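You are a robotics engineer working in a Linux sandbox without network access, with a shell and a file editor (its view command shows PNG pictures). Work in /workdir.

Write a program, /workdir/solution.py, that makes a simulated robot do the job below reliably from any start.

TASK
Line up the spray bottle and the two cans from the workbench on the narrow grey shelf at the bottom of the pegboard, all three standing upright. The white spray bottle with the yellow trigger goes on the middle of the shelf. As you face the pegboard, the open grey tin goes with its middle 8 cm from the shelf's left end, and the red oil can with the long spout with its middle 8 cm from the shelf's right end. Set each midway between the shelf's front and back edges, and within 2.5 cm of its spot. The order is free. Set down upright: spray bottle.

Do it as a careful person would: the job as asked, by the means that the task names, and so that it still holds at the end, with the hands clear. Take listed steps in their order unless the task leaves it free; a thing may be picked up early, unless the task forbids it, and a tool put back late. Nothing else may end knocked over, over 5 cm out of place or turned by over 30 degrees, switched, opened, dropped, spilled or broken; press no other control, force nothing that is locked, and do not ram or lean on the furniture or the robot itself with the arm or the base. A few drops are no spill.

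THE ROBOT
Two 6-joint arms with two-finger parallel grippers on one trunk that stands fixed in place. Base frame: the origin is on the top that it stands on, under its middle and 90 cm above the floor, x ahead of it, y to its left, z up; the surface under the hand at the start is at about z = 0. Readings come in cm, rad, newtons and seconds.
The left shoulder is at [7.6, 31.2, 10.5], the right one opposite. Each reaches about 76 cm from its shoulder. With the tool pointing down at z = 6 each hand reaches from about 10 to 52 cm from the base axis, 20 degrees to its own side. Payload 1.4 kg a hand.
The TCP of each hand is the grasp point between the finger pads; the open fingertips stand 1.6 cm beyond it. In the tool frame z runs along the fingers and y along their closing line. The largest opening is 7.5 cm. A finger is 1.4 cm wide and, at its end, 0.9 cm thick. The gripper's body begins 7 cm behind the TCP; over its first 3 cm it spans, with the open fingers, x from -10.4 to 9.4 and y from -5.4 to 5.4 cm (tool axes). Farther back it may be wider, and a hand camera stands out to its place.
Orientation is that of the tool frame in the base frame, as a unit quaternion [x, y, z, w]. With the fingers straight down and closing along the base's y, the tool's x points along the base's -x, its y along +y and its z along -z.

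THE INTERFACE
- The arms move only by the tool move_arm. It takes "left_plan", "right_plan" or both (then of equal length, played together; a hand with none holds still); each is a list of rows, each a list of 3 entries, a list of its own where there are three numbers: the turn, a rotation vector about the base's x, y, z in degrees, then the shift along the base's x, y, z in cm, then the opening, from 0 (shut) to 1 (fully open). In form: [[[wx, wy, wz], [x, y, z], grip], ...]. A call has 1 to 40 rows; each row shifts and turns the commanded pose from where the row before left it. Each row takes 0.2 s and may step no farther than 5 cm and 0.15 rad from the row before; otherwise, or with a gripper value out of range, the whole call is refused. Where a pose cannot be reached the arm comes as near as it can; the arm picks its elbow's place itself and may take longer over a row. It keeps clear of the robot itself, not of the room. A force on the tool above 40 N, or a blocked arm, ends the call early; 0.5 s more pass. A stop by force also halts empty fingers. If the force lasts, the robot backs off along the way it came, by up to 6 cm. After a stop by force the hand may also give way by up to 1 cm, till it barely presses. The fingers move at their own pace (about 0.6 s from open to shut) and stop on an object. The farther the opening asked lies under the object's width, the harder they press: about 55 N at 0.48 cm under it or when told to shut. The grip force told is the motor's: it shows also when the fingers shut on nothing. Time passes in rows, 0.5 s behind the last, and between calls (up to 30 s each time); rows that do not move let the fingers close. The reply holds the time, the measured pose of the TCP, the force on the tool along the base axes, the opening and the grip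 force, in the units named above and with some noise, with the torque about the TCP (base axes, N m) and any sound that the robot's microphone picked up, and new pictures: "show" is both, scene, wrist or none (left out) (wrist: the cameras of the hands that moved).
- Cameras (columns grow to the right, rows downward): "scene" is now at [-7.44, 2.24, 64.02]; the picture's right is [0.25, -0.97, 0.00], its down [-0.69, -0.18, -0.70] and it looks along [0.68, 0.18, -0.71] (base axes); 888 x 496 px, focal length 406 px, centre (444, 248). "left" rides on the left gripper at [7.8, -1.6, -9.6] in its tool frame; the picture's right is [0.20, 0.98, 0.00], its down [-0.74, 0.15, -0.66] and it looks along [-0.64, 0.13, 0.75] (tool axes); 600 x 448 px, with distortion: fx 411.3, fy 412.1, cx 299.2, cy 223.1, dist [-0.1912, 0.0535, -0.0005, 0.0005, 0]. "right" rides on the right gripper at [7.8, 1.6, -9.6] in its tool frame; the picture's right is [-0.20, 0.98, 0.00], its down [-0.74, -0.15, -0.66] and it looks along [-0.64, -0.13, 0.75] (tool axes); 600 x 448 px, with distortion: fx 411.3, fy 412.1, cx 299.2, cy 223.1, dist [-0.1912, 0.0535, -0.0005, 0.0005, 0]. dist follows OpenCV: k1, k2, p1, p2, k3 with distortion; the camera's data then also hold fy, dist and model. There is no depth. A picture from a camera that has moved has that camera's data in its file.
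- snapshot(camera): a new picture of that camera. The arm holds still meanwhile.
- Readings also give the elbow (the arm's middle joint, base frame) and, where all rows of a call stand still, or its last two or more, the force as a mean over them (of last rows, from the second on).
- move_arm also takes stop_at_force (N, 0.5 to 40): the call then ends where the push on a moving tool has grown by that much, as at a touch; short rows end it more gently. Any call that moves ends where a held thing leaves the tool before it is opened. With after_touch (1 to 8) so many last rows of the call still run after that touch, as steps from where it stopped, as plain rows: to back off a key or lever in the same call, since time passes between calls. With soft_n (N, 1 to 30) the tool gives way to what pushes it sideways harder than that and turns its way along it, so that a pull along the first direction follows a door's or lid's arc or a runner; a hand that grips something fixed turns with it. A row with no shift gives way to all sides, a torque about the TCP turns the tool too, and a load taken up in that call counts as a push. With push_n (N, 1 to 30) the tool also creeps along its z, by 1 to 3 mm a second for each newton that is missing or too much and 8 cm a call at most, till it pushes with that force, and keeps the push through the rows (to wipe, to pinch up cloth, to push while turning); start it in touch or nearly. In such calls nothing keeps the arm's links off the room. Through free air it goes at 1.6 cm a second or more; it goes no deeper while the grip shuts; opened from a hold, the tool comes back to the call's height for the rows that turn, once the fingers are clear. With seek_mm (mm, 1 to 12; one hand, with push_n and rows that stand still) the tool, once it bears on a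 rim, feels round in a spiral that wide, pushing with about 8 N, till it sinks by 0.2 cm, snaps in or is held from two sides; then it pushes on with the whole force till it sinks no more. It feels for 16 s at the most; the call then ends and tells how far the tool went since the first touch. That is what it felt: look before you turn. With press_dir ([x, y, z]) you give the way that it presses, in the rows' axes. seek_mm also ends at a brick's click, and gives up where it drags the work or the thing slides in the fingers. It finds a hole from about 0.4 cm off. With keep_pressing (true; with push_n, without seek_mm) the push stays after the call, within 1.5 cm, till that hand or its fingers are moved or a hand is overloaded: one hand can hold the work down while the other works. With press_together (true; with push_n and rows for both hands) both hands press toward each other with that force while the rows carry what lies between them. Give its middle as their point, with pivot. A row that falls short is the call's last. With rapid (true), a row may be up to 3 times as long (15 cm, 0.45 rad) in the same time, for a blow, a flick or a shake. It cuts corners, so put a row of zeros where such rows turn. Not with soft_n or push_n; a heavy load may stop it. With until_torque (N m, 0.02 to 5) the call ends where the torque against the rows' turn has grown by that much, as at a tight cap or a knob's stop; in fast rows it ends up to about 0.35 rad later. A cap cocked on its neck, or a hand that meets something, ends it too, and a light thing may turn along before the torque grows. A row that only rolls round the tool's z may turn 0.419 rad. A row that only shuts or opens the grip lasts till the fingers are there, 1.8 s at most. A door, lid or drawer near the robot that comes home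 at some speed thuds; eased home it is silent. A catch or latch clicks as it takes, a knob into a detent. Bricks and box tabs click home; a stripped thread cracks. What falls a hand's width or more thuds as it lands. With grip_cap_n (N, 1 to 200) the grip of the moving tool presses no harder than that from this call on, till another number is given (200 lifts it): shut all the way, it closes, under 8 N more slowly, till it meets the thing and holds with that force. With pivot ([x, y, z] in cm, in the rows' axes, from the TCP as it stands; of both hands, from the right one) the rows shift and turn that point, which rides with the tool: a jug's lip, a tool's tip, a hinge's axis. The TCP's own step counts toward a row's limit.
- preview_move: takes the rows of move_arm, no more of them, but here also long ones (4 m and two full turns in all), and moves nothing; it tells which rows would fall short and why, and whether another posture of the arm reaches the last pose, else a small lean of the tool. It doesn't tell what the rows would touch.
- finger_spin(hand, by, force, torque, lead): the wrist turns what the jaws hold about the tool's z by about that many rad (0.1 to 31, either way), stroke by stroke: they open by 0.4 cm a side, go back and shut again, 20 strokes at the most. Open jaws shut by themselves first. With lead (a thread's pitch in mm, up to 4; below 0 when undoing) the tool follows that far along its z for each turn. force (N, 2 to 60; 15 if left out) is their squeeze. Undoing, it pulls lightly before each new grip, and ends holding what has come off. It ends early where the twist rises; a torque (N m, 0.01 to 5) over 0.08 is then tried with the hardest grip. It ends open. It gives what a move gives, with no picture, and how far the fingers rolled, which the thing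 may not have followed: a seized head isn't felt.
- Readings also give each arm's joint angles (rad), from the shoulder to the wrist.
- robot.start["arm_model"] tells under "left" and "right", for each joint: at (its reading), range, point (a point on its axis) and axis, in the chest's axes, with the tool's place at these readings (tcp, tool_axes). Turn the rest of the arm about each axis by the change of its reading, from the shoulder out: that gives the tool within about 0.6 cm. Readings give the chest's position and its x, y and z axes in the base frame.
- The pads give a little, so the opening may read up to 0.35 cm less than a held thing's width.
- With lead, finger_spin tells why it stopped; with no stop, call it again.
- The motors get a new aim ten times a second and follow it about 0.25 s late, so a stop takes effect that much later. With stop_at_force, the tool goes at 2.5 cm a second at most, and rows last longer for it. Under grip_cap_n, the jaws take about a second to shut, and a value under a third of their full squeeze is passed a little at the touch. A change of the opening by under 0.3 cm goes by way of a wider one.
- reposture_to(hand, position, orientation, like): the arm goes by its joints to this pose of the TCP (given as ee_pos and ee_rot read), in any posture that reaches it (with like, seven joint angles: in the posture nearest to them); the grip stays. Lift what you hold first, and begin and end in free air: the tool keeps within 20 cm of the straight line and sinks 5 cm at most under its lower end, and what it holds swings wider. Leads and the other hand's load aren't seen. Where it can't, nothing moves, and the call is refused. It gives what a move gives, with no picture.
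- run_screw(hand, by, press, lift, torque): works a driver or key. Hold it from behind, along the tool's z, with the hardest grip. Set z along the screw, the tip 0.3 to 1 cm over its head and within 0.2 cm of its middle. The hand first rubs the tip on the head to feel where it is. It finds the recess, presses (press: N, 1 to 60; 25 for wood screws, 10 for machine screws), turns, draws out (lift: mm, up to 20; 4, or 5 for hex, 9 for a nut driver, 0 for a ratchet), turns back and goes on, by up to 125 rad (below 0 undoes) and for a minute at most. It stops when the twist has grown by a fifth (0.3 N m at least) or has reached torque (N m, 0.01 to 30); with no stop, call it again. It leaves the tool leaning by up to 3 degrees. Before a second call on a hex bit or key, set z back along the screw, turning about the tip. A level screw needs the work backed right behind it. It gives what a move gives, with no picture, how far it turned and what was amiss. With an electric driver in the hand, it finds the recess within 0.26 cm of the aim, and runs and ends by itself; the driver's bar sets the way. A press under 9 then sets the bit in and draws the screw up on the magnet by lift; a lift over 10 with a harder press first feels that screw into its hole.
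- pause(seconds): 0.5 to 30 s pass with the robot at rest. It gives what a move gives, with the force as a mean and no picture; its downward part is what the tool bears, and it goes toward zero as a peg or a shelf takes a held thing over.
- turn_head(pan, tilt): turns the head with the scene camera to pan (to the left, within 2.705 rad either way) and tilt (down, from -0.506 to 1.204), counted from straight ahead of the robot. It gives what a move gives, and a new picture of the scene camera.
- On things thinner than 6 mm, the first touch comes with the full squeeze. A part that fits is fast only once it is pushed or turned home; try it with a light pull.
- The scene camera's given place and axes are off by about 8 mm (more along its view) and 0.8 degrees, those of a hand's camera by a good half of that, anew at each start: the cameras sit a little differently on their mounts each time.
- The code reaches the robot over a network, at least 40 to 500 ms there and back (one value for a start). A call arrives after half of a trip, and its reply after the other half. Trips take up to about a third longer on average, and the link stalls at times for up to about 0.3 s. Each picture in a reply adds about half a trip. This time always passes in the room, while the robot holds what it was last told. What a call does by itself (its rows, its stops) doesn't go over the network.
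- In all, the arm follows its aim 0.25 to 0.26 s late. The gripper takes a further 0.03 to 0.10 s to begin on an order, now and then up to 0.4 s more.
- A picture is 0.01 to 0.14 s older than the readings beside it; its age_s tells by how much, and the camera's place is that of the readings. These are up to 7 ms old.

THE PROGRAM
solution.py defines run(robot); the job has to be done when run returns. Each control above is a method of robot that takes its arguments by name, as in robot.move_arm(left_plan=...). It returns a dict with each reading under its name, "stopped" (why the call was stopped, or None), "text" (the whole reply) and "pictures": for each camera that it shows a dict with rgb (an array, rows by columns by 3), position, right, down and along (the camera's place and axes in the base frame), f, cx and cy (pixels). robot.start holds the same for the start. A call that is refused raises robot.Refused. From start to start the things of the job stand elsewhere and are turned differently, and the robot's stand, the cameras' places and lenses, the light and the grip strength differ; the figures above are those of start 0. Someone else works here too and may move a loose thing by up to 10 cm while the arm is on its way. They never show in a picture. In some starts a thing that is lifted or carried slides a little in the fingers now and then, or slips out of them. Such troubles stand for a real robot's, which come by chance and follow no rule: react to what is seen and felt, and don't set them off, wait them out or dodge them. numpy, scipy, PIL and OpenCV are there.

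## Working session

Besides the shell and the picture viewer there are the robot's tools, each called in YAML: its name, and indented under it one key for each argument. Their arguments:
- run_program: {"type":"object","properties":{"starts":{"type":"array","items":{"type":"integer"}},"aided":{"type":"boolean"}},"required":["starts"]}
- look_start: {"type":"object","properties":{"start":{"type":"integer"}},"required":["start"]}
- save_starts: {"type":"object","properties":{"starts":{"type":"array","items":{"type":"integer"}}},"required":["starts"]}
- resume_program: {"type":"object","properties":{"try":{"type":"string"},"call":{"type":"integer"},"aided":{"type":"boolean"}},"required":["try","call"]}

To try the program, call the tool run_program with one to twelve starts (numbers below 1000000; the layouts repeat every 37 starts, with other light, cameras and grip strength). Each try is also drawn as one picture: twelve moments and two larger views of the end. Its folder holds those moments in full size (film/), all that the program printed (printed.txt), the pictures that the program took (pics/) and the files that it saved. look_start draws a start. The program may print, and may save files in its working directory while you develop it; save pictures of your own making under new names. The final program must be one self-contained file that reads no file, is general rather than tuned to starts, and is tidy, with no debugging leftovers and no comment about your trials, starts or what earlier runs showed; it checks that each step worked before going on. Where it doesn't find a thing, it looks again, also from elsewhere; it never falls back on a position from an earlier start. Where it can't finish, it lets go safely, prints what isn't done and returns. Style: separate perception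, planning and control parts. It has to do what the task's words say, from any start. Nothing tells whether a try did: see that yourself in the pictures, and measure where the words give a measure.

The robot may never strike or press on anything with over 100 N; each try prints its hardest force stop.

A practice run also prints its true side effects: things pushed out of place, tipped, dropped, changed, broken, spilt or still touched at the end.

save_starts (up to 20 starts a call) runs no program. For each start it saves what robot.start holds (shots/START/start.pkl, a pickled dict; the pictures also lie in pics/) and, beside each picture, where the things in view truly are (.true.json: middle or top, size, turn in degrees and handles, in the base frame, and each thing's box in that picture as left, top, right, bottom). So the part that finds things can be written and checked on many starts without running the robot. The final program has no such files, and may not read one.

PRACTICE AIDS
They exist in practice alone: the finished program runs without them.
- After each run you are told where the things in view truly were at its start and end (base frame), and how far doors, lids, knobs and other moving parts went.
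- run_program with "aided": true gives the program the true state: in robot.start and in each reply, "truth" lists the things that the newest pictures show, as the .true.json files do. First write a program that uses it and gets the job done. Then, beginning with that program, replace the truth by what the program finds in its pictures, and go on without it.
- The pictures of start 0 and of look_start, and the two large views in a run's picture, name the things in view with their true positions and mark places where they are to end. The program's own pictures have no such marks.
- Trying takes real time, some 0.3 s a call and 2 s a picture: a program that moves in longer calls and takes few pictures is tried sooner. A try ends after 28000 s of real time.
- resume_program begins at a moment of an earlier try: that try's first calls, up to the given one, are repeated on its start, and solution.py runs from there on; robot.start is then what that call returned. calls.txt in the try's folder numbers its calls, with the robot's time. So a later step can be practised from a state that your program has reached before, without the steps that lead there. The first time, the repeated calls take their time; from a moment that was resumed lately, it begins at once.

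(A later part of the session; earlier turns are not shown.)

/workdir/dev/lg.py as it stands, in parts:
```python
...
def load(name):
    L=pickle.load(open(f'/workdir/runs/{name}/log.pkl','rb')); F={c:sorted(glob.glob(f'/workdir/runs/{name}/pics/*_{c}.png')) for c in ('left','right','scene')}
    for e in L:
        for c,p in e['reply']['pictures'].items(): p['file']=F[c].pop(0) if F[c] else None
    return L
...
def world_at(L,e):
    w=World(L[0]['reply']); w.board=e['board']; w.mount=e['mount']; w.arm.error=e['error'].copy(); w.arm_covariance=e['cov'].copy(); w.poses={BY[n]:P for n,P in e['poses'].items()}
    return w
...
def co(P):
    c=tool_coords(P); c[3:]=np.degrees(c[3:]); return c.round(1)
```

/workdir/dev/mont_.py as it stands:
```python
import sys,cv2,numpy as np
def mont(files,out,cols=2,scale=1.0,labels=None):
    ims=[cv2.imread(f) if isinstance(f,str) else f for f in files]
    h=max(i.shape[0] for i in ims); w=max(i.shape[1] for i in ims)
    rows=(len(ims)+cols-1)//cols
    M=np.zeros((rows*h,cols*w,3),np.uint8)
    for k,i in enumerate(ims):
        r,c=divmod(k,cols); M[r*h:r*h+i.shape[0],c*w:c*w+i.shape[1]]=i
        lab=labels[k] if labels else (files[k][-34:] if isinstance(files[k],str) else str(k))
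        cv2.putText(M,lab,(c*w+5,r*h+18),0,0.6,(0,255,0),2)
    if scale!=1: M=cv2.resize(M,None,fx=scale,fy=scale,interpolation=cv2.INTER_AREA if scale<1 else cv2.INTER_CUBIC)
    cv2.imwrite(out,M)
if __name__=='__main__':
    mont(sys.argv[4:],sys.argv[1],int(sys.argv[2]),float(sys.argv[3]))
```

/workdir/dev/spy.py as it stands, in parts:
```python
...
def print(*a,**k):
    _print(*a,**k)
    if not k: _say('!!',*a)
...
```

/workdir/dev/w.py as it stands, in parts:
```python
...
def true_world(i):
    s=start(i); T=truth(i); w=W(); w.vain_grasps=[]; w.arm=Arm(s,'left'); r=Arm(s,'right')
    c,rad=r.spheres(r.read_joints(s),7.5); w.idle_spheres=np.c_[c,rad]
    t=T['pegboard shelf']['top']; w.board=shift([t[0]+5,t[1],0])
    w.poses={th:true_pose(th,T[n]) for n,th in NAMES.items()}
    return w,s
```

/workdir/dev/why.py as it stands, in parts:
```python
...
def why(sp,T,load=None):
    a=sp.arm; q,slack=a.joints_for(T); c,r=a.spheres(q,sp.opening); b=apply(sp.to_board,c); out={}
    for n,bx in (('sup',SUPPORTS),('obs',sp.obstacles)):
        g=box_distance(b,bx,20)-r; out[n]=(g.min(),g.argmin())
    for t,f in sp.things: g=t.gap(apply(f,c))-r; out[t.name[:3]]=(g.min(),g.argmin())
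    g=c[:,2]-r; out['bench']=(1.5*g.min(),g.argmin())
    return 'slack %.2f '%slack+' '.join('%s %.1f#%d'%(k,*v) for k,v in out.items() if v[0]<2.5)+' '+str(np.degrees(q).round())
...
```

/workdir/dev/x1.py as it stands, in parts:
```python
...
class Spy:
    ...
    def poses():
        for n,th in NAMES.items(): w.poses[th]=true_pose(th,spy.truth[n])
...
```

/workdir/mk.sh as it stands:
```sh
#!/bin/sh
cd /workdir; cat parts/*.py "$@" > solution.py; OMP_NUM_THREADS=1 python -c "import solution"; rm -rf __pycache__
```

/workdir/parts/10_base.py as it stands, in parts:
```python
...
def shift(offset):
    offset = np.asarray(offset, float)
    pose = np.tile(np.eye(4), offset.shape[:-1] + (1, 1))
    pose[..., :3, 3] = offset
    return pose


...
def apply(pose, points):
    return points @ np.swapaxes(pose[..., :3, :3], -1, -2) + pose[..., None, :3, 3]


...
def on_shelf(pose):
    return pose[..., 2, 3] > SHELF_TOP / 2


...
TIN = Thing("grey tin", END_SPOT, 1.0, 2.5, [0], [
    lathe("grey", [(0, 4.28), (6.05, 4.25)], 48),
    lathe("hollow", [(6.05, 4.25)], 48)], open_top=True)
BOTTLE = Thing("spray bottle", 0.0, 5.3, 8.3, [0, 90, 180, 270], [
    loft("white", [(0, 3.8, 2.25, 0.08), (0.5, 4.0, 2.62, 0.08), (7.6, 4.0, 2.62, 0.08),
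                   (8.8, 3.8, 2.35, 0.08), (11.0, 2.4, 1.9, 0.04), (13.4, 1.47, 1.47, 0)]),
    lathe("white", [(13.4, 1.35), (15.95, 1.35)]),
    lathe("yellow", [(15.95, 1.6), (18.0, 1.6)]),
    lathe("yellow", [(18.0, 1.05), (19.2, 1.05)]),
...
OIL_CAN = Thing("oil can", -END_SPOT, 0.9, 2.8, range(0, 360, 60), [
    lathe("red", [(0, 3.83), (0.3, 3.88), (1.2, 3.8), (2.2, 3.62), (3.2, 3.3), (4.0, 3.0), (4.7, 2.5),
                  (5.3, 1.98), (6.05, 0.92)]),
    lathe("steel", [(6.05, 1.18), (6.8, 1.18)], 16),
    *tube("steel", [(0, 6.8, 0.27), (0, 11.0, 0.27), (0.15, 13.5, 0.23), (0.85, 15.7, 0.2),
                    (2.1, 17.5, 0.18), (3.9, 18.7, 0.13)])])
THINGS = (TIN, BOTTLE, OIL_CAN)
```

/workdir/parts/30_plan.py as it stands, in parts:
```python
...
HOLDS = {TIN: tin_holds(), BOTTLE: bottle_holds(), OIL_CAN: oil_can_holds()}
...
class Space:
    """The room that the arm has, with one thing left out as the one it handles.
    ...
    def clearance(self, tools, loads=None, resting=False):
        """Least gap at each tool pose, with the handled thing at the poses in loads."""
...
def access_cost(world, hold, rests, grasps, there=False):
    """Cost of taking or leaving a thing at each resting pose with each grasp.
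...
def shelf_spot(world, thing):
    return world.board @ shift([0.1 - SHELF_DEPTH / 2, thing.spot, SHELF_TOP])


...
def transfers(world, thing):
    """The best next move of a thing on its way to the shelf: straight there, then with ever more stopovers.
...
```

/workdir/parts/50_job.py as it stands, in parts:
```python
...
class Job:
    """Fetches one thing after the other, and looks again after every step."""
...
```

run_program:
  starts: [1,7,12,20,27]
  aided: true

```text
start 1: the program ran to its end; ended at 222 s after 67 calls; force stops 0; side effects: tub tipped; picture: runs/024_start1/film.png
truly, at the start (base frame, cm): degreaser spray bottle middle [31.9, 17.1, 11.2], turned 0.0 degrees; pegboard shelf top [47.7, 32.0, 25.8], turned -90.0 degrees; nut tin middle [44.0, 29.2, 3.0], turned 88.0 degrees; oil can middle [49.3, 7.3, 9.4], turned 174.0 degrees; bench scale middle [42.3, -35.0, 0.9], turned -90.0 degrees; clogged sanding disc middle [25.0, -19.5, 0.1], turned -60.0 degrees; bench scale tare button middle [33.7, -40.5, 1.9], slid to -0.0 (shut 0.0, open 0.2); degreaser spray bottle trigger middle [28.8, 17.1, 18.0], turned to -0.0 degrees (shut 0.0, open 20.0); ink pad lid middle [31.6, -53.9, 0.2], turned to 180.0 degrees (shut 0.0, open 180.0); ink pad middle [31.6, -61.0, 0.7], turned 0.0 degrees; blue backing pad middle [42.3, -32.0, 55.0], turned 30.0 degrees
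truly, at the end (base frame, cm): degreaser spray bottle middle [31.9, 17.1, 11.2], turned 0.0 degrees; pegboard shelf top [47.7, 32.0, 25.8], turned -90.0 degrees; nut tin middle [39.9, 36.7, 4.3], turned -149.0 degrees; oil can middle [49.3, 7.3, 9.4], turned 174.0 degrees; bench scale middle [42.3, -35.0, 0.9], turned -90.0 degrees; clogged sanding disc middle [25.0, -19.5, 0.1], turned -60.0 degrees; bench scale tare button middle [33.7, -40.5, 1.9], slid to -0.0 (shut 0.0, open 0.2); degreaser spray bottle trigger middle [28.8, 17.1, 18.0], turned to -0.0 degrees (shut 0.0, open 20.0); masking tape middle [50.2, 63.8, 61.8], turned 79.0 degrees
truly, parts that move: bench scale tare button slides from 0 (shut) to 2 (open) mm: -0 at the start, -0 to -0 on the way, -0 at the end; degreaser spray bottle trigger turns from 0 (shut) to 20 (open) degrees: -0 at the start, -0 to -0 on the way, -0 at the end; ink pad lid turns from 0 (shut) to 180 (open) degrees: 180 at the start, 180 to 180 on the way, 180 at the end
Looking again: what is left is out of sight or out of reach.
Looking again: what is left is out of sight or out of reach.
Looking again: what is left is out of sight or out of reach.
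Looking again: what is left is out of sight or out of reach.
Looking again: what is left is out of sight or out of reach.
Looking again: what is left is out of sight or out of reach.
Looking again: what is left is out of sight or out of reach.
Not done: the grey tin does not stand on its spot.
Not done: the spray bottle does not stand on its spot.
Not done: the oil can does not stand on its spot.

start 7: the program ran to its end; ended at 256 s after 89 calls; force stops 0; side effects: oil can tipped; picture: runs/024_start7/film.png
truly, at the start (base frame, cm): degreaser spray bottle middle [30.7, 21.0, 11.2], turned 1.0 degrees; nut tin middle [31.2, 44.8, 3.0], turned 98.0 degrees; oil can middle [42.7, 18.5, 9.4], turned 99.0 degrees; degreaser spray bottle trigger middle [27.7, 20.9, 18.0], turned to -0.0 degrees (shut 0.0, open 20.0); bench scale tare button middle [38.7, -35.5, 1.9], slid to -0.0 (shut 0.0, open 0.2); bench scale middle [47.3, -30.0, 0.9], turned -90.0 degrees; clogged sanding disc middle [30.0, -14.5, 0.1], turned -60.0 degrees; ink pad lid middle [36.6, -48.9, 0.2], turned to 180.0 degrees (shut 0.0, open 180.0); ink pad middle [36.6, -56.0, 0.7], turned 0.0 degrees; measuring jug middle [47.8, -69.0, 7.3], turned -120.0 degrees; blue backing pad middle [47.3, -27.0, 55.0], turned 30.0 degrees
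truly, at the end (base frame, cm): degreaser spray bottle middle [30.7, 21.0, 11.2], turned 1.0 degrees; pegboard shelf top [52.7, 37.0, 25.8], turned -90.0 degrees; nut tin middle [31.2, 44.8, 3.0], turned 98.0 degrees; oil can middle [29.2, 12.1, 1.8], turned -86.0 degrees; bench scale tare button middle [38.7, -35.5, 1.9], slid to -0.0 (shut 0.0, open 0.2); bench scale middle [47.3, -30.0, 0.9], turned -90.0 degrees; clogged sanding disc middle [30.0, -14.5, 0.1], turned -60.0 degrees; ink pad lid middle [36.6, -48.9, 0.2], turned to 180.0 degrees (shut 0.0, open 180.0); ink pad middle [36.6, -56.0, 0.7], turned 0.0 degrees; degreaser spray bottle trigger middle [27.7, 20.9, 18.0], turned to -0.0 degrees (shut 0.0, open 20.0); measuring jug middle [47.8, -69.0, 7.3], turned -120.0 degrees; blue backing pad middle [47.3, -27.0, 55.0], turned 30.0 degrees
truly, parts that move: degreaser spray bottle trigger turns from 0 (shut) to 20 (open) degrees: -0 at the start, -0 to -0 on the way, -0 at the end; bench scale tare button slides from 0 (shut) to 2 (open) mm: -0 at the start, -0 to -0 on the way, -0 at the end; ink pad lid turns from 0 (shut) to 180 (open) degrees: 180 at the start, 180 to 180 on the way, 180 at the end; socket switch turns from -7 (shut) to 7 (open) degrees: -7 at the start, -7 to -7 on the way, -7 at the end; second socket switch turns from -7 (shut) to 7 (open) degrees: 7 at the start, 7 to 7 on the way, 7 at the end
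Looking again: what is left is out of sight or out of reach.
Looking again: what is left is out of sight or out of reach.
Looking again: what is left is out of sight or out of reach.
Looking again: what is left is out of sight or out of reach.
Looking again: what is left is out of sight or out of reach.
Looking again: what is left is out of sight or out of reach.
Looking again: what is left is out of sight or out of reach.
Not done: the grey tin does not stand on its spot.
Not done: the spray bottle does not stand on its spot.
Not done: the oil can does not stand on its spot.

start 12: the program ran to its end; ended at 420 s after 176 calls; force stops 0; side effects: none; picture: runs/024_start12/film.png
truly, at the start (base frame, cm): degreaser spray bottle middle [44.8, 29.9, 11.2], turned 0.0 degrees; pegboard shelf top [52.7, 37.0, 25.8], turned -90.0 degrees; nut tin middle [44.1, 41.2, 3.0], turned 86.0 degrees; oil can middle [38.1, 14.9, 9.4], turned -107.0 degrees; bench scale tare button middle [38.7, -35.5, 1.9], slid to -0.0 (shut 0.0, open 0.2); bench scale middle [47.3, -30.0, 0.9], turned -90.0 degrees; clogged sanding disc middle [30.0, -14.5, 0.1], turned -60.0 degrees; ink pad lid middle [36.6, -48.9, 0.2], turned to 180.0 degrees (shut 0.0, open 180.0); ink pad middle [36.6, -56.0, 0.7], turned 0.0 degrees; degreaser spray bottle trigger middle [41.7, 29.9, 18.0], turned to -0.0 degrees (shut 0.0, open 20.0); measuring jug middle [47.8, -69.0, 7.3], turned -120.0 degrees
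truly, at the end (base frame, cm): degreaser spray bottle middle [44.8, 29.9, 11.2], turned 0.0 degrees; pegboard shelf top [52.7, 37.0, 25.8], turned -90.0 degrees; nut tin middle [44.1, 41.2, 3.0], turned 86.0 degrees; oil can middle [53.3, 20.9, 35.2], turned -90.0 degrees; bench scale tare button middle [38.7, -35.5, 1.9], slid to -0.0 (shut 0.0, open 0.2); bench scale middle [47.3, -30.0, 0.9], turned -90.0 degrees; socket switch middle [58.4, -35.5, 18.7], turned to -7.0 degrees (shut -7.0, open 7.0); clogged sanding disc middle [30.0, -14.5, 0.1], turned -60.0 degrees; ink pad lid middle [36.6, -48.9, 0.2], turned to 180.0 degrees (shut 0.0, open 180.0); degreaser spray bottle trigger middle [41.7, 29.9, 18.0], turned to -0.0 degrees (shut 0.0, open 20.0); ink pad middle [36.6, -56.0, 0.7], turned 0.0 degrees; measuring jug middle [47.8, -69.0, 7.3], turned -120.0 degrees; blue backing pad middle [47.3, -27.0, 55.0], turned 30.0 degrees
truly, parts that move: bench scale tare button slides from 0 (shut) to 2 (open) mm: -0 at the start, -0 to -0 on the way, -0 at the end; ink pad lid turns from 0 (shut) to 180 (open) degrees: 180 at the start, 180 to 180 on the way, 180 at the end; degreaser spray bottle trigger turns from 0 (shut) to 20 (open) degrees: -0 at the start, -0 to -0 on the way, -0 at the end; socket switch turns from -7 (shut) to 7 (open) degrees: -7 at the start, -7 to -7 on the way, -7 at the end; second socket switch turns from -7 (shut) to 7 (open) degrees: 7 at the start, 7 to 7 on the way, 7 at the end
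Looking again: a move ended early (stopped in row 1 (left hand): the held thing left the tool; the commanded pose is now the measured one).
Looking again: the oil can is not in the fingers.
Looking again: the oil can is not where it was thought to be.

start 20: the program ran to its end; ended at 256 s after 86 calls; force stops 0; side effects: tub tipped; picture: runs/024_start20/film.png
truly, at the start (base frame, cm): degreaser spray bottle middle [39.8, 14.1, 11.2], turned 0.0 degrees; pegboard shelf top [52.7, 27.0, 25.8], turned -90.0 degrees; nut tin middle [50.6, 26.1, 3.0], turned -85.0 degrees; oil can middle [45.4, -1.0, 9.4], turned -179.0 degrees; clogged sanding disc middle [30.0, -24.5, 0.1], turned -60.0 degrees; bench scale middle [47.3, -40.0, 0.9], turned -90.0 degrees; degreaser spray bottle trigger middle [36.7, 14.1, 18.0], turned to -0.0 degrees (shut 0.0, open 20.0); bench scale tare button middle [38.7, -45.5, 1.9], slid to -0.0 (shut 0.0, open 0.2); socket switch middle [58.4, -45.5, 18.7], turned to -7.0 degrees (shut -7.0, open 7.0)
truly, at the end (base frame, cm): degreaser spray bottle middle [39.8, 14.1, 11.2], turned 0.0 degrees; pegboard shelf top [52.7, 27.0, 25.8], turned -90.0 degrees; nut tin middle [32.5, 3.8, 4.2], turned 121.0 degrees; oil can middle [45.4, -1.0, 9.4], turned -179.0 degrees; clogged sanding disc middle [30.0, -24.5, 0.1], turned -60.0 degrees; bench scale middle [47.3, -40.0, 0.9], turned -90.0 degrees; bench scale tare button middle [38.7, -45.5, 1.9], slid to -0.0 (shut 0.0, open 0.2); socket switch middle [58.4, -45.5, 18.7], turned to -7.0 degrees (shut -7.0, open 7.0); degreaser spray bottle trigger middle [36.7, 14.1, 18.0], turned to -0.0 degrees (shut 0.0, open 20.0); masking tape middle [55.2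, 58.8, 61.8], turned 79.0 degrees
truly, parts that move: degreaser spray bottle trigger turns from 0 (shut) to 20 (open) degrees: -0 at the start, -0 to -0 on the way, -0 at the end; bench scale tare button slides from 0 (shut) to 2 (open) mm: -0 at the start, -0 to -0 on the way, -0 at the end; socket switch turns from -7 (shut) to 7 (open) degrees: -7 at the start, -7 to -7 on the way, -7 at the end; ink pad lid turns from 0 (shut) to 180 (open) degrees: 180 at the start, 180 to 180 on the way, 180 at the end; second socket switch turns from -7 (shut) to 7 (open) degrees: 7 at the start, 7 to 7 on the way, 7 at the end
Looking again: what is left is out of sight or out of reach.
Looking again: what is left is out of sight or out of reach.
Looking again: what is left is out of sight or out of reach.
Looking again: what is left is out of sight or out of reach.
Looking again: what is left is out of sight or out of reach.
Looking again: what is left is out of sight or out of reach.
Looking again: what is left is out of sight or out of reach.
Not done: the grey tin does not stand on its spot.
Not done: the spray bottle does not stand on its spot.
Not done: the oil can does not stand on its spot.

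start 27: the program ran to its end; ended at 263 s after 119 calls; force stops 0; side effects: none; picture: runs/024_start27/film.png
truly, at the start (base frame, cm): degreaser spray bottle middle [36.2, 17.7, 11.2], turned 0.0 degrees; pegboard shelf top [47.7, 32.0, 25.8], turned -90.0 degrees; nut tin middle [36.8, 35.8, 3.0], turned -2.0 degrees; oil can middle [45.8, 0.7, 9.4], turned -107.0 degrees; bench scale middle [42.3, -35.0, 0.9], turned -90.0 degrees; clogged sanding disc middle [25.0, -19.5, 0.1], turned -60.0 degrees; degreaser spray bottle trigger middle [33.1, 17.7, 18.0], turned to -0.0 degrees (shut 0.0, open 20.0); bench scale tare button middle [33.7, -40.5, 1.9], slid to -0.0 (shut 0.0, open 0.2); ink pad lid middle [31.6, -53.9, 0.2], turned to 180.0 degrees (shut 0.0, open 180.0); rubber stamp middle [21.8, -58.0, 3.9], turned -90.0 degrees; ink pad middle [31.6, -61.0, 0.7], turned 0.0 degrees; blue backing pad middle [42.3, -32.0, 55.0], turned 30.0 degrees
truly, at the end (base frame, cm): degreaser spray bottle middle [36.2, 17.7, 11.2], turned 0.0 degrees; pegboard shelf top [47.7, 32.0, 25.8], turned -90.0 degrees; nut tin middle [36.8, 35.8, 3.0], turned -2.0 degrees; oil can middle [48.3, 15.9, 35.2], turned -89.0 degrees; bench scale middle [42.3, -35.0, 0.9], turned -90.0 degrees; clogged sanding disc middle [25.0, -19.5, 0.1], turned -60.0 degrees; bench scale tare button middle [33.7, -40.5, 1.9], slid to -0.0 (shut 0.0, open 0.2); degreaser spray bottle trigger middle [33.1, 17.7, 18.0], turned to -0.0 degrees (shut 0.0, open 20.0); masking tape middle [50.2, 63.8, 61.8], turned 79.0 degrees; ink pad middle [31.6, -61.0, 0.7], turned 0.0 degrees; blue backing pad middle [42.3, -32.0, 55.0], turned 30.0 degrees
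truly, parts that move: degreaser spray bottle trigger turns from 0 (shut) to 20 (open) degrees: -0 at the start, -0 to -0 on the way, -0 at the end; bench scale tare button slides from 0 (shut) to 2 (open) mm: -0 at the start, -0 to -0 on the way, -0 at the end; ink pad lid turns from 0 (shut) to 180 (open) degrees: 180 at the start, 180 to 180 on the way, 180 at the end; socket switch turns from -7 (shut) to 7 (open) degrees: -7 at the start, -7 to -7 on the way, -7 at the end; second socket switch turns from -7 (shut) to 7 (open) degrees: 7 at the start, 7 to 7 on the way, 7 at the end
Looking again: the oil can has slid in the fingers.
```

```bash
cd /workdir/runs; for s in 1 7 20; do echo "# $s"; grep -n "search\|== \|fit_resting\|!!" 024_start$s/log.txt | tail -n 9 | cut -c1-150; done; ls 024_start1/pics | tail -3
```

```text
# 1
96:!! Looking again: what is left is out of sight or out of reach.
100:!! Looking again: what is left is out of sight or out of reach.
104:!! Looking again: what is left is out of sight or out of reach.
108:!! Looking again: what is left is out of sight or out of reach.
112:!! Looking again: what is left is out of sight or out of reach.
116:!! Looking again: what is left is out of sight or out of reach.
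120:!! Not done: the grey tin does not stand on its spot.
121:!! Not done: the spray bottle does not stand on its spot.
122:!! Not done: the oil can does not stand on its spot.
# 7
167:!! Looking again: what is left is out of sight or out of reach.
171:!! Looking again: what is left is out of sight or out of reach.
175:!! Looking again: what is left is out of sight or out of reach.
179:!! Looking again: what is left is out of sight or out of reach.
183:!! Looking again: what is left is out of sight or out of reach.
187:!! Looking again: what is left is out of sight or out of reach.
191:!! Not done: the grey tin does not stand on its spot.
192:!! Not done: the spray bottle does not stand on its spot.
193:!! Not done: the oil can does not stand on its spot.
# 20
137:!! Looking again: what is left is out of sight or out of reach.
141:!! Looking again: what is left is out of sight or out of reach.
145:!! Looking again: what is left is out of sight or out of reach.
149:!! Looking again: what is left is out of sight or out of reach.
153:!! Looking again: what is left is out of sight or out of reach.
157:!! Looking again: what is left is out of sight or out of reach.
161:!! Not done: the grey tin does not stand on its spot.
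162:!! Not done: the spray bottle does not stand on its spot.
163:!! Not done: the oil can does not stand on its spot.
082_left.png
082_scene.json
082_scene.png
```

```bash
cd /workdir/dev; cat lg.py; cat p5.py
```

```text
from w import *
from mont_ import mont
np.set_printoptions(suppress=True,precision=2,linewidth=200)
D=np.array([1,1,1,57.3,57.3,57.3]); BY={t.name:t for t in THINGS}; TN={x:n for n,x in NAMES.items()}
def load(name):
    L=pickle.load(open(f'/workdir/runs/{name}/log.pkl','rb')); F={c:sorted(glob.glob(f'/workdir/runs/{name}/pics/*_{c}.png')) for c in ('left','right','scene')}
    for e in L:
        for c,p in e['reply']['pictures'].items(): p['file']=F[c].pop(0) if F[c] else None
    return L
def reading(name,e):
    r=dict(e['reply']); r['pictures']={c:dict(p,rgb=cv2.imread(p['file'])[...,::-1]) for c,p in r['pictures'].items()}
    return r
def world_at(L,e):
    w=World(L[0]['reply']); w.board=e['board']; w.mount=e['mount']; w.arm.error=e['error'].copy(); w.arm_covariance=e['cov'].copy(); w.poses={BY[n]:P for n,P in e['poses'].items()}
    return w
def show(v,gamma=0.7): return np.ascontiguousarray((255*(v.rgb/255)**gamma).astype(np.uint8)[...,::-1])
def dots(im,px,c=(0,255,0),r=1):
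    for q in px:
        if np.abs(q).max()<5000: cv2.circle(im,tuple(q.round().astype(int).tolist()),r,c,-1)
def co(P):
    c=tool_coords(P); c[3:]=np.degrees(c[3:]); return c.round(1)
from p1 import *
rng=np.random.default_rng(int(sys.argv[2])); th=THINGS[int(sys.argv[1])]; N=int(sys.argv[3]); routes=len(sys.argv)>4
for k in range(N):
    i=rng.integers(37); w,s=true_world(i)
    for t in THINGS: w.poses[t]=shelf_spot(w,t)
    while True:
        j=rng.integers(len(th.lying)); yaw=rng.uniform(-180,180); xy=[rng.uniform(-36,-8),rng.uniform(-30,9),0]
        P=w.board@shift(xy)@turn(2,deg(yaw))@th.lying[j]; pts=apply(P,th.outline)
        if np.linalg.norm((pts-w.arm.foot)[:,:2],axis=1).min()>7 and apply(inverse(w.board),pts)[:,0].max()<1: break
    w.poses[th]=P; m=apply(P,th.middle)[0]; b=np.degrees(np.arctan2(m[1]-30,m[0]-6))
    print('#',i,'stance',j,'mid',m[:2].round(),'r %.0f'%np.hypot(m[1]-30,m[0]-6),'rel yaw %.0f'%np.degrees(wrap(deg(yaw-b))),*simulate(w,[th],routes),sep='\n' if 0 else ' ')
```

```bash
cd /workdir/dev; export OMP_NUM_THREADS=1; cat > p19.py <<'EOF'
from lg import *
from why import why
for name,th in [('024_start1',TIN),('024_start20',TIN),('024_start7',OIL_CAN)]:
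    L=load(name); w=world_at(L,L[-1]); P=w.poses.get(th); print('#',name,L[-1]['truth'][TN[th]]['centre'],L[-1]['truth'][TN[th]]['tilt'])
    if P is None: print('unseen'); continue
    print(apply(P,th.middle)[0],'axis',P[:3,2],'x',P[:3,0],{t.name:w.poses[t][:2,3] for t in w.poses})
    for h in HOLDS[th]:
        sp=Space(w,h.wide,th); T=P@h.grasps; g=sp.clearance(T); c=access_cost(w,h,P[None],h.grasps,True)[0]; print(' takes',np.isfinite(c).sum(),c.min())
        for j in np.argsort(-g)[:2]: print('  ',co(T[j]),'%.2f'%g[j],why(sp,T[j]))
    print([t and round(t.cost) for t in transfers(w,th)])
    for t in THINGS:
        if t is not th: w.poses[t]=shelf_spot(w,t)
    print([t and round(t.cost) for t in transfers(w,th)])
EOF
python p19.py; python p5.py 0 1 16 | cut -c1-170
```

```text
# 024_start1 [39.9, 36.7, 4.3] 90
[39.7 36.7  4.3] axis [ 0.5 -0.9 -0. ] x [-0.  0. -1.] {'spray bottle': array([32.7, 17. ]), 'oil can': array([49.1,  7.2]), 'grey tin': array([38.1, 39.2])}
 takes 0 inf
   [ 43.   36.4   7.4 -60.7  59.9 128.8] 0.18 slack 0.33 sup 0.2#15 spr 0.4#11 [-16.  29. 107.  35. -69.  29.]
   [ 43.   37.    7.2 -60.7  59.9 128.8] 0.16 slack 0.33 sup 0.2#15 spr 0.4#11 [-15.  28. 109.  32. -69.  31.]
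[None, None, None]
[None, 135, 314]
# 024_start20 [32.5, 3.8, 4.2] 91
[32.6  4.1  4.4] axis [0.8 0.5 0.1] x [ 0.1  0.  -1. ] {'spray bottle': array([41. , 14.6]), 'oil can': array([45.6, -0.5]), 'grey tin': array([30. ,  2.5])}
 takes 0 inf
   [ 36.7   1.9   4.9  30.8 -15.  112.5] -0.75 slack 0.46 sup 0.3#12 spr -0.8#13 oil 1.3#51 [-27.  37.  79.  61.  27. -58.]
   [ 36.3   1.6   4.6  30.8 -15.  115.5] -0.78 slack 0.44 sup -0.3#12 spr -0.8#13 oil 0.6#51 [-27.  39.  78.  63.  30. -57.]
[None, None, None]
[None, 78, 243]
# 024_start7 [29.2, 12.1, 1.8] 102
[29.  12.5  2. ] axis [-1.  -0.2 -0.2] x [ 0.  -0.9  0.5] {'grey tin': array([30.7, 45.2]), 'spray bottle': array([31.3, 21.4]), 'oil can': array([38., 14.])}
 takes 0 inf
   [28.9 12.5  1.9  9.7  2.1 47.9] 0.26 slack 0.70 spr 0.9#68 bench 0.3#40 [-48.  -0. 135.  25. -35. -49.]
   [  27.9   12.3    1.7 -170.3   -2.1  112.1] 0.25 slack -0.00 spr 2.4#40 bench 0.3#57 [-55.   2. 136.  38. -20. 118.]
[None, None, None]
[None, None, None]
# 17 stance 0 mid [21. 34.] r 15 rel yaw 147  gre STG h0 233 11s [ 1.6  5.4 15.  30. ][162.  15. 120.][ 38.  23.   5. -15.   0.  30.]  gre   h0 15 0s [-1.4  4.8 30.  36. 
# 18 stance 0 mid [34. 29.] r 28 rel yaw -66  gre STG h0 65 3s [ 0.8  5.4 -0.  27. ][-68.   0. 117.][37. 27.  5. -0.  0. 27.]  gre   h0 16 0s [-0.2  4.8 15.  33. ][15.  0
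# 9 stance 0 mid [17. 21.] r 14 rel yaw 55  gre STG h0 68 4s [ 0.8  5.4 -0.  27. ][ 18.   0. 117.][ 25.   3.   5. -60.   0.  27.]  gre   h0 15 1s [-0.3  4.8 15.  36. ][-4
# 15 stance 0 mid [31. 38.] r 26 rel yaw -4    STUCK ['grey tin'] 14s
# 4 stance 0 mid [25. 13.] r 26 rel yaw 25    STUCK ['grey tin'] 12s
# 11 stance 0 mid [29. 36.] r 24 rel yaw -122  gre STG h0 85 3s [ 0.6  5.4 -0.  30. ][-107.    0.  120.][37. 33.  5. -0.  0. 30.]  gre   h0 28 0s [-0.3  5.4 15.  27. ][15
# 2 stance 0 mid [49. 35.] r 43 rel yaw -11    STUCK ['grey tin'] 10s
# 10 stance 0 mid [32.  8.] r 34 rel yaw 122  gre STG h0 76 3s [ 0.6  5.4 -0.  30. ][ 81.   0. 120.][ 34.  10.   5. -30.   0.  30.]  gre   h0 15 0s [ 0.7  4.8 -0.  36. ][
# 26 stance 0 mid [31. 17.] r 29 rel yaw -163    STUCK ['grey tin'] 12s
# 5 stance 0 mid [43. 16.] r 40 rel yaw 65  gre STG h0 147 2s [ -3.7   5.4 -75.   27. ][ 44. -75. 117.][ 38.  11.   5. -45.   0.  27.]  gre   h0 15 0s [  3.3   4.8 -45.  
# 28 stance 0 mid [32. 10.] r 32 rel yaw -128  gre STG h0 75 4s [ 0.6  5.4 -0.  30. ][-166.    0.  120.][ 38.  13.   5. -30.   0.  30.]  gre   h0 15 0s [ 0.7  4.8 -0.  36
# 33 stance 0 mid [35. 25.] r 29 rel yaw -148  gre STG h0 330 12s [ -3.4   5.4 -60.   45. ][-158.  -60.  135.][39. 22.  5. -0.  0. 45.]  gre   h0 15 0s [  3.8   4.8 -60. 
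# 7 stance 0 mid [45. 27.] r 39 rel yaw -82  gre STG h0 105 4s [-1.3  5.4 30.  27. ][-86.  30. 117.][44. 33.  5. -0.  0. 27.]  gre   h0 28 0s [-2.3  5.4 45.  27. ][15.  0
# 21 stance 0 mid [43. 13.] r 41 rel yaw 29    STUCK ['grey tin'] 13s
# 20 stance 0 mid [44.  4.] r 46 rel yaw 100  gre STG h0 110 3s [  1.6   5.4 -15.   30. ][ 66. -15. 120.][ 43.   5.   5. -45.   0.  30.]  gre   h0 15 0s [ 0.9  4.8 -0.  3
# 30 stance 0 mid [22.  5.] r 30 rel yaw 166    STUCK ['grey tin'] 16s
```

```bash
cd /workdir; cat > dev/off.py <<'EOF'

# ---- dev: every thing first goes to a wrong spot on the shelf
_spot=shelf_spot; _WRONG={TIN:-4.0,BOTTLE:-3.5,OIL_CAN:-4.0}
def shelf_spot(world,thing): return _spot(world,thing)@shift([0,_WRONG.get(thing,0),0])
_rel=Job.release
def _release(self):
    _rel(self)
    if on_shelf(self.world.poses[self.transfer.thing]): _WRONG.pop(self.transfer.thing,None)
Job.release=_release
EOF
./mk.sh dev/spy.py dev/off.py
```

```text
(no output)
```

run_program:
  starts: [2,10,18,23]
  aided: true

```text
start 2: the program ran to its end; ended at 491 s after 213 calls; force stops 0; side effects: none; picture: runs/025_start2/film.png
truly, at the start (base frame, cm): degreaser spray bottle middle [30.2, 19.8, 11.2], turned 0.0 degrees; pegboard shelf top [52.7, 27.0, 25.8], turned -90.0 degrees; nut tin middle [41.2, 31.4, 3.0], turned -81.0 degrees; oil can middle [48.0, 11.7, 9.4], turned -105.0 degrees; degreaser spray bottle trigger middle [27.1, 19.8, 18.0], turned to -0.0 degrees (shut 0.0, open 20.0); clogged sanding disc middle [30.0, -24.5, 0.1], turned -60.0 degrees; bench scale middle [47.3, -40.0, 0.9], turned -90.0 degrees; bench scale tare button middle [38.7, -45.5, 1.9], slid to -0.0 (shut 0.0, open 0.2); socket switch middle [58.4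, -45.5, 18.7], turned to -7.0 degrees (shut -7.0, open 7.0); ink pad lid middle [36.6, -58.9, 0.2], turned to 180.0 degrees (shut 0.0, open 180.0); rubber stamp middle [26.8, -63.0, 3.9], turned -90.0 degrees; ink pad middle [36.6, -66.0, 0.7], turned 0.0 degrees; blue backing pad middle [47.3, -37.0, 55.0], turned 30.0 degrees
truly, at the end (base frame, cm): degreaser spray bottle middle [52.3, 27.1, 37.0], turned 0.0 degrees; pegboard shelf top [52.7, 27.0, 25.8], turned -90.0 degrees; nut tin middle [41.2, 31.4, 3.0], turned -81.0 degrees; oil can middle [52.9, 11.1, 35.2], turned -117.0 degrees; clogged sanding disc middle [30.0, -24.5, 0.1], turned -60.0 degrees; bench scale middle [47.3, -40.0, 0.9], turned -90.0 degrees; bench scale tare button middle [38.7, -45.5, 1.9], slid to -0.0 (shut 0.0, open 0.2); socket switch middle [58.4, -45.5, 18.7], turned to -7.0 degrees (shut -7.0, open 7.0); degreaser spray bottle trigger middle [49.2, 27.1, 43.8], turned to -0.0 degrees (shut 0.0, open 20.0); masking tape middle [55.2, 58.8, 61.8], turned 79.0 degrees
truly, parts that move: degreaser spray bottle trigger turns from 0 (shut) to 20 (open) degrees: -0 at the start, -0 to -0 on the way, -0 at the end; bench scale tare button slides from 0 (shut) to 2 (open) mm: -0 at the start, -0 to -0 on the way, -0 at the end; socket switch turns from -7 (shut) to 7 (open) degrees: -7 at the start, -7 to -7 on the way, -7 at the end; ink pad lid turns from 0 (shut) to 180 (open) degrees: 180 at the start, 180 to 180 on the way, 180 at the end
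Looking again: what is left is out of sight or out of reach.
Looking again: what is left is out of sight or out of reach.
Looking again: what is left is out of sight or out of reach.
Looking again: what is left is out of sight or out of reach.
Looking again: what is left is out of sight or out of reach.
Looking again: what is left is out of sight or out of reach.
Looking again: what is left is out of sight or out of reach.
Looking again: what is left is out of sight or out of reach.
Looking again: what is left is out of sight or out of reach.
Looking again: what is left is out of sight or out of reach.
Looking again: what is left is out of sight or out of reach.
Looking again: what is left is out of sight or out of reach.
Looking again: what is left is out of sight or out of reach.
Looking again: what is left is out of sight or out of reach.
Not done: the grey tin does not stand on its spot.

start 10: the program ran to its end; ended at 461 s after 215 calls; force stops 0; side effects: none; picture: runs/025_start10/film.png
truly, at the start (base frame, cm): degreaser spray bottle middle [36.8, 14.0, 11.2], turned 0.0 degrees; pegboard shelf top [47.7, 27.0, 25.8], turned -90.0 degrees; nut tin middle [36.4, 30.8, 3.0], turned 92.0 degrees; oil can middle [27.6, -5.3, 9.4], turned -177.0 degrees; clogged sanding disc middle [25.0, -24.5, 0.1], turned -60.0 degrees; bench scale middle [42.3, -40.0, 0.9], turned -90.0 degrees; bench scale tare button middle [33.7, -45.5, 1.9], slid to -0.0 (shut 0.0, open 0.2); degreaser spray bottle trigger middle [33.7, 14.0, 18.0], turned to -0.0 degrees (shut 0.0, open 20.0); ink pad lid middle [31.6, -58.9, 0.2], turned to 180.0 degrees (shut 0.0, open 180.0)
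truly, at the end (base frame, cm): degreaser spray bottle middle [47.2, 27.0, 37.0], turned 0.0 degrees; pegboard shelf top [47.7, 27.0, 25.8], turned -90.0 degrees; nut tin middle [36.4, 30.8, 3.0], turned 92.0 degrees; oil can middle [47.9, 10.9, 35.2], turned -76.0 degrees; clogged sanding disc middle [25.0, -24.5, 0.1], turned -60.0 degrees; bench scale middle [42.3, -40.0, 0.9], turned -90.0 degrees; bench scale tare button middle [33.7, -45.5, 1.9], slid to -0.0 (shut 0.0, open 0.2); degreaser spray bottle trigger middle [44.1, 27.0, 43.8], turned to -0.0 degrees (shut 0.0, open 20.0); masking tape middle [50.2, 58.8, 61.8], turned 79.0 degrees; ink pad lid middle [31.6, -58.9, 0.2], turned to 180.0 degrees (shut 0.0, open 180.0); blue backing pad middle [42.3, -37.0, 55.0], turned 30.0 degrees
truly, parts that move: bench scale tare button slides from 0 (shut) to 2 (open) mm: -0 at the start, -0 to -0 on the way, -0 at the end; degreaser spray bottle trigger turns from 0 (shut) to 20 (open) degrees: -0 at the start, -0 to -0 on the way, -0 at the end; ink pad lid turns from 0 (shut) to 180 (open) degrees: 180 at the start, 180 to 180 on the way, 180 at the end; socket switch turns from -7 (shut) to 7 (open) degrees: -7 at the start, -7 to -7 on the way, -7 at the end; second socket switch turns from -7 (shut) to 7 (open) degrees: 7 at the start, 7 to 7 on the way, 7 at the end
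Looking again: what is left is out of sight or out of reach.
Looking again: what is left is out of sight or out of reach.
Looking again: what is left is out of sight or out of reach.
Looking again: what is left is out of sight or out of reach.
Looking again: what is left is out of sight or out of reach.
Looking again: what is left is out of sight or out of reach.
Looking again: what is left is out of sight or out of reach.
Looking again: what is left is out of sight or out of reach.
Looking again: what is left is out of sight or out of reach.
Looking again: what is left is out of sight or out of reach.
Looking again: what is left is out of sight or out of reach.
Looking again: what is left is out of sight or out of reach.
Looking again: what is left is out of sight or out of reach.
Looking again: what is left is out of sight or out of reach.
Not done: the grey tin does not stand on its spot.

start 18: the program ran to its end; ended at 534 s after 239 calls; force stops 0; side effects: none; picture: runs/025_start18/film.png
truly, at the start (base frame, cm): degreaser spray bottle middle [45.1, 19.0, 11.2], turned 0.0 degrees; pegboard shelf top [52.7, 27.0, 25.8], turned -90.0 degrees; nut tin middle [35.8, 32.9, 3.0], turned -4.0 degrees; oil can middle [46.9, 3.7, 9.4], turned -14.0 degrees; degreaser spray bottle trigger middle [42.0, 19.0, 18.0], turned to -0.0 degrees (shut 0.0, open 20.0); clogged sanding disc middle [30.0, -24.5, 0.1], turned -60.0 degrees; bench scale middle [47.3, -40.0, 0.9], turned -90.0 degrees; bench scale tare button middle [38.7, -45.5, 1.9], slid to -0.0 (shut 0.0, open 0.2); socket switch middle [58.4, -45.5, 18.7], turned to -7.0 degrees (shut -7.0, open 7.0); ink pad lid middle [36.6, -58.9, 0.2], turned to 180.0 degrees (shut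 0.0, open 180.0); rubber stamp middle [26.8, -63.0, 3.9], turned -90.0 degrees; ink pad middle [36.6, -66.0, 0.7], turned 0.0 degrees; blue backing pad middle [47.3, -37.0, 55.0], turned 30.0 degrees
truly, at the end (base frame, cm): degreaser spray bottle middle [52.0, 26.9, 37.0], turned 6.0 degrees; pegboard shelf top [52.7, 27.0, 25.8], turned -90.0 degrees; nut tin middle [35.8, 32.9, 3.0], turned -4.0 degrees; oil can middle [52.7, 11.0, 35.2], turned 13.0 degrees; clogged sanding disc middle [30.0, -24.5, 0.1], turned -60.0 degrees; bench scale middle [47.3, -40.0, 0.9], turned -90.0 degrees; bench scale tare button middle [38.7, -45.5, 1.9], slid to -0.0 (shut 0.0, open 0.2); socket switch middle [58.4, -45.5, 18.7], turned to -7.0 degrees (shut -7.0, open 7.0); ink pad lid middle [36.6, -58.9, 0.2], turned to 180.0 degrees (shut 0.0, open 180.0); degreaser spray bottle trigger middle [49.0, 26.5, 43.8], turned to -0.0 degrees (shut 0.0, open 20.0); rubber stamp middle [26.8, -63.0, 3.9], turned -90.0 degrees; ink pad middle [36.6, -66.0, 0.7], turned 0.0 degrees; blue backing pad middle [47.3, -37.0, 55.0], turned 30.0 degrees
truly, parts that move: degreaser spray bottle trigger turns from 0 (shut) to 20 (open) degrees: -0 at the start, -0 to -0 on the way, -0 at the end; bench scale tare button slides from 0 (shut) to 2 (open) mm: -0 at the start, -0 to -0 on the way, -0 at the end; socket switch turns from -7 (shut) to 7 (open) degrees: -7 at the start, -7 to -7 on the way, -7 at the end; ink pad lid turns from 0 (shut) to 180 (open) degrees: 180 at the start, 180 to 180 on the way, 180 at the end
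Looking again: the hand camera does not show the spray bottle.
Looking again: what is left is out of sight or out of reach.
Looking again: what is left is out of sight or out of reach.
Looking again: what is left is out of sight or out of reach.
Looking again: what is left is out of sight or out of reach.
Looking again: what is left is out of sight or out of reach.
Looking again: what is left is out of sight or out of reach.
Looking again: what is left is out of sight or out of reach.
Looking again: what is left is out of sight or out of reach.
Looking again: what is left is out of sight or out of reach.
Looking again: what is left is out of sight or out of reach.
Looking again: what is left is out of sight or out of reach.
Looking again: what is left is out of sight or out of reach.
Looking again: what is left is out of sight or out of reach.
Looking again: what is left is out of sight or out of reach.
Not done: the grey tin does not stand on its spot.

start 23: the program ran to its end; ended at 465 s after 214 calls; force stops 0; side effects: none; picture: runs/025_start23/film.png
truly, at the start (base frame, cm): degreaser spray bottle middle [44.0, 19.9, 11.2], turned 0.0 degrees; nut tin middle [36.8, 32.0, 3.0], turned 8.0 degrees; oil can middle [32.1, 15.1, 9.4], turned 105.0 degrees; bench scale tare button middle [38.7, -35.5, 1.9], slid to -0.0 (shut 0.0, open 0.2); bench scale middle [47.3, -30.0, 0.9], turned -90.0 degrees; degreaser spray bottle trigger middle [40.9, 19.9, 18.0], turned to -0.0 degrees (shut 0.0, open 20.0); clogged sanding disc middle [30.0, -14.5, 0.1], turned -60.0 degrees; ink pad lid middle [36.6, -48.9, 0.2], turned to 180.0 degrees (shut 0.0, open 180.0); rubber stamp middle [26.8, -53.0, 3.9], turned -90.0 degrees; ink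 pad middle [36.6, -56.0, 0.7], turned 0.0 degrees; blue backing pad middle [47.3, -27.0, 55.0], turned 30.0 degrees
truly, at the end (base frame, cm): degreaser spray bottle middle [52.1, 37.1, 37.0], turned 1.0 degrees; pegboard shelf top [52.7, 37.0, 25.8], turned -90.0 degrees; nut tin middle [36.8, 32.0, 3.0], turned 8.0 degrees; oil can middle [53.0, 21.2, 35.2], turned 150.0 degrees; bench scale tare button middle [38.7, -35.5, 1.9], slid to -0.0 (shut 0.0, open 0.2); bench scale middle [47.3, -30.0, 0.9], turned -90.0 degrees; clogged sanding disc middle [30.0, -14.5, 0.1], turned -60.0 degrees; ink pad lid middle [36.6, -48.9, 0.2], turned to 180.0 degrees (shut 0.0, open 180.0); ink pad middle [36.6, -56.0, 0.7], turned 0.0 degrees; degreaser spray bottle trigger middle [49.1, 37.0, 43.8], turned to -0.0 degrees (shut 0.0, open 20.0); measuring jug middle [47.8, -69.0, 7.3], turned -120.0 degrees; blue backing pad middle [47.3, -27.0, 55.0], turned 30.0 degrees
truly, parts that move: bench scale tare button slides from 0 (shut) to 2 (open) mm: -0 at the start, -0 to -0 on the way, -0 at the end; degreaser spray bottle trigger turns from 0 (shut) to 20 (open) degrees: -0 at the start, -0 to -0 on the way, -0 at the end; ink pad lid turns from 0 (shut) to 180 (open) degrees: 180 at the start, 180 to 180 on the way, 180 at the end
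Looking again: what is left is out of sight or out of reach.
Looking again: what is left is out of sight or out of reach.
Looking again: what is left is out of sight or out of reach.
Looking again: what is left is out of sight or out of reach.
Looking again: what is left is out of sight or out of reach.
Looking again: what is left is out of sight or out of reach.
Looking again: what is left is out of sight or out of reach.
Looking again: what is left is out of sight or out of reach.
Looking again: what is left is out of sight or out of reach.
Looking again: what is left is out of sight or out of reach.
Looking again: what is left is out of sight or out of reach.
Looking again: what is left is out of sight or out of reach.
Looking again: what is left is out of sight or out of reach.
Looking again: what is left is out of sight or out of reach.
Not done: the grey tin does not stand on its spot.
```

```bash
cd /workdir/dev; export OMP_NUM_THREADS=1; cat > p20.py <<'EOF'
from why import *
for i in (5,2,34,14,3):
  for th in THINGS:
    row=[]
    for dy in (-10,-8,-6,-4.5,-3,-2,2,3,4.5,6,8):
        w,s=true_world(i)
        for t in THINGS: w.poses[t]=shelf_spot(w,t)
        w.poses[th]=shift([0,dy,0])@w.poses[th]
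        c=min(access_cost(w,h,w.poses[th][None],h.grasps,True).min() for h in HOLDS[th] if h.firm)
        row.append('%4.0f'%c)
    print(w.board[:2,3],th.name[:3],*row)
w,s=true_world(2); th=TIN
for t in THINGS: w.poses[t]=shelf_spot(w,t)
w.poses[th]=shift([0,-4,0])@w.poses[th]; h=HOLDS[th][0]; sp=Space(w,h.narrow,th); T=w.poses[th]@h.grasps; g=np.minimum(sp.clearance(T),sp.clearance(shift([0,0,3.6])@T))
for j in np.argsort(-g)[:4]: print('  ',co(T[j]),'%.2f'%g[j],why(sp,T[j]),'|',why(sp,shift([0,0,3.6])@T[j]))
EOF
python p20.py; grep -n -B8 -A3 'does not show' ../runs/025_start18/log.txt | cut -c1-170
```

```text
[57.7 22. ] gre  inf  inf  inf  inf   30   16    2    4    7    7    4
[57.7 22. ] spr   14  inf   30    4    2    2    2    3    5   30  inf
[57.7 22. ] oil    7    4    4    4    5    7  inf   32   16  162  inf
[57.7 27. ] gre  inf  inf  inf  inf   31   21    3    4    5    8    6
[57.7 27. ] spr   13  inf   29    4    2    2    2    3    4   29  inf
[57.7 27. ] oil    7    4    4    4    4    7  inf   33   15  161  inf
[57.7 37. ] gre  inf  inf  inf  inf  inf  inf    5    5  inf  inf  inf
[57.7 37. ] spr   12  inf   30    5    3    2    2    2    4   29  inf
[57.7 37. ] oil    8    4    3    3    3    5   33   34   15  159  inf
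[52.7 42. ] gre  inf  inf  inf  inf  inf  inf    5    5    4   10  inf
[52.7 42. ] spr   11  inf   31    6    3    3    3    3    5   30  inf
[52.7 42. ] oil    9    4    3    3    3    5   32   35   14  158  inf
[52.7 22. ] gre  inf  inf  inf  inf   31   16    2    4    7    7    4
[52.7 22. ] spr   15  inf   29    5    2    2    2    3    5   30  inf
[52.7 22. ] oil    7    4    4    5    6    8  inf   32   16  163  inf
   [ 54.9  42.6  31.1 -15.    0.   24. ] -0.11 slack 0.85 sup 0.9#57 obs 1.8#19 [24. 17. 64. 39. 35. 18.] | slack 0.65 sup 0.9#57 obs -0.1#19 [24. 23. 46. 51. 35. 18.]
   [ 54.7  42.7  31.1 -15.    0.   27. ] -0.20 slack 0.73 sup 1.2#57 obs 1.6#19 [24. 20. 57. 46. 34. 20.] | slack 0.49 sup 1.2#57 obs -0.2#19 [24. 28. 36. 60. 34. 20.]
   [53.8 43.  30.6 -0.   0.  33. ] -0.90 slack 0.68 sup 2.2#56 obs 1.5#19 [20. 18. 57. 49. 16. 11.] | slack 0.43 sup 2.2#56 obs -0.9#19 [20. 27. 35. 63. 16. 11.]
   [53.4 43.  31.1 -0.   0.  33. ] -0.90 slack 0.66 obs 1.0#19 [20. 18. 56. 50. 17. 11.] | slack 0.39 obs -0.9#19 [20. 27. 32. 65. 17. 11.]
205-116 t252 advance/pick rows 3  [51.5 24.8 39.5 -9.7 -0.7 -8.8] w 6.03 lead [-0.1  0.1 -0.2 -0.1 -0.1  0.1] F [-2. -0. -2.] 
206-117 t252 advance/pick rows 1 wrist [51.5 24.8 39.5 -9.7 -0.7 -8.8] w 6.03 lead [-0.1  0.1 -0.2 -0.1 -0.1  0.1] F [-1. -0. -1.] 
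207-      hand_gauge holes 77 doubt [0.  0.1 0.1 0.1 0.1 0.1] 0.1s
208-      sight spr q0.68 s0.40 err [-0.14  0.01 -0.03] tilt 1.2/0 yaw -1 true [52.3, 23.7, 37.0] 0.2s
209-118 t255 advance/pick rows 6  [54.4 24.3 40.1 -9.8 -0.7 -8.8] w 6.03 lead [-0.1  0.1 -0.2 -0.1 -0.1  0.1] F [-2.  1. -3.] 
210-119 t256 advance/pick rows 1 wrist [54.4 24.3 40.1 -9.9 -0.7 -8.9] w 6.03 lead [-0.1  0.1 -0.2 -0.1 -0.1  0.1] F [-1.  1. -2.] 
211-      hand_gauge holes 38 doubt [0.1 0.1 0.1 0.1 0.1 0.1] 0.1s
212-      sight spr q0.45 s0.46 err [-0.06 -0.02 -0.04] tilt 1.2/0 yaw -1 true [52.3, 23.7, 37.0] 0.2s
213:!! Looking again: the hand camera does not show the spray bottle.
214-120 t259 advance/survey/rise/back_out rows 12  [48.7 25.3 39.5 -9.5 -0.6 -9.5] w 6.03 lead [-0.1  0.1 -0.2 -0.1 -0.1  0.1] F [ 4. -1.  2.] 
215-121 t261 advance/survey/travel rows 8  [42.2 31.6 38.1 -0.7 -0.4  3.9] w 6.03 lead [-0.1  0.1 -0.2 -0.1 -0.1  0.1] F [ 1. -1.  1.] 
216-122 t262 advance/survey/travel/watch/look rows 1 both [42.2 31.6 38.1 -0.6 -0.4  3.9] w 6.03 lead [-0.1  0.1 -0.2 -0.1 -0.1  0.1] F [ 0. -1. -0.] 
```

```bash
cd /workdir; for t in gre spr oil; do echo $t; cat runs/02[1-5]*/log.txt | grep " sight $t" | awk '{print substr($3,2)}' | sort -n | awk '{a[NR]=$1} END{print NR, a[1],a[2],a[3],a[4],a[5],a[6],a[int(NR*.1)],a[int(NR*.5)]}'; done; ./mk.sh dev/spy.py
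```

```text
gre
88 0.52 0.52 0.58 0.58 0.58 0.61 0.62 0.73
spr
121 0.45 0.47 0.50 0.51 0.53 0.53 0.57 0.73
oil
116 0.47 0.49 0.49 0.49 0.56 0.58 0.63 0.77
```

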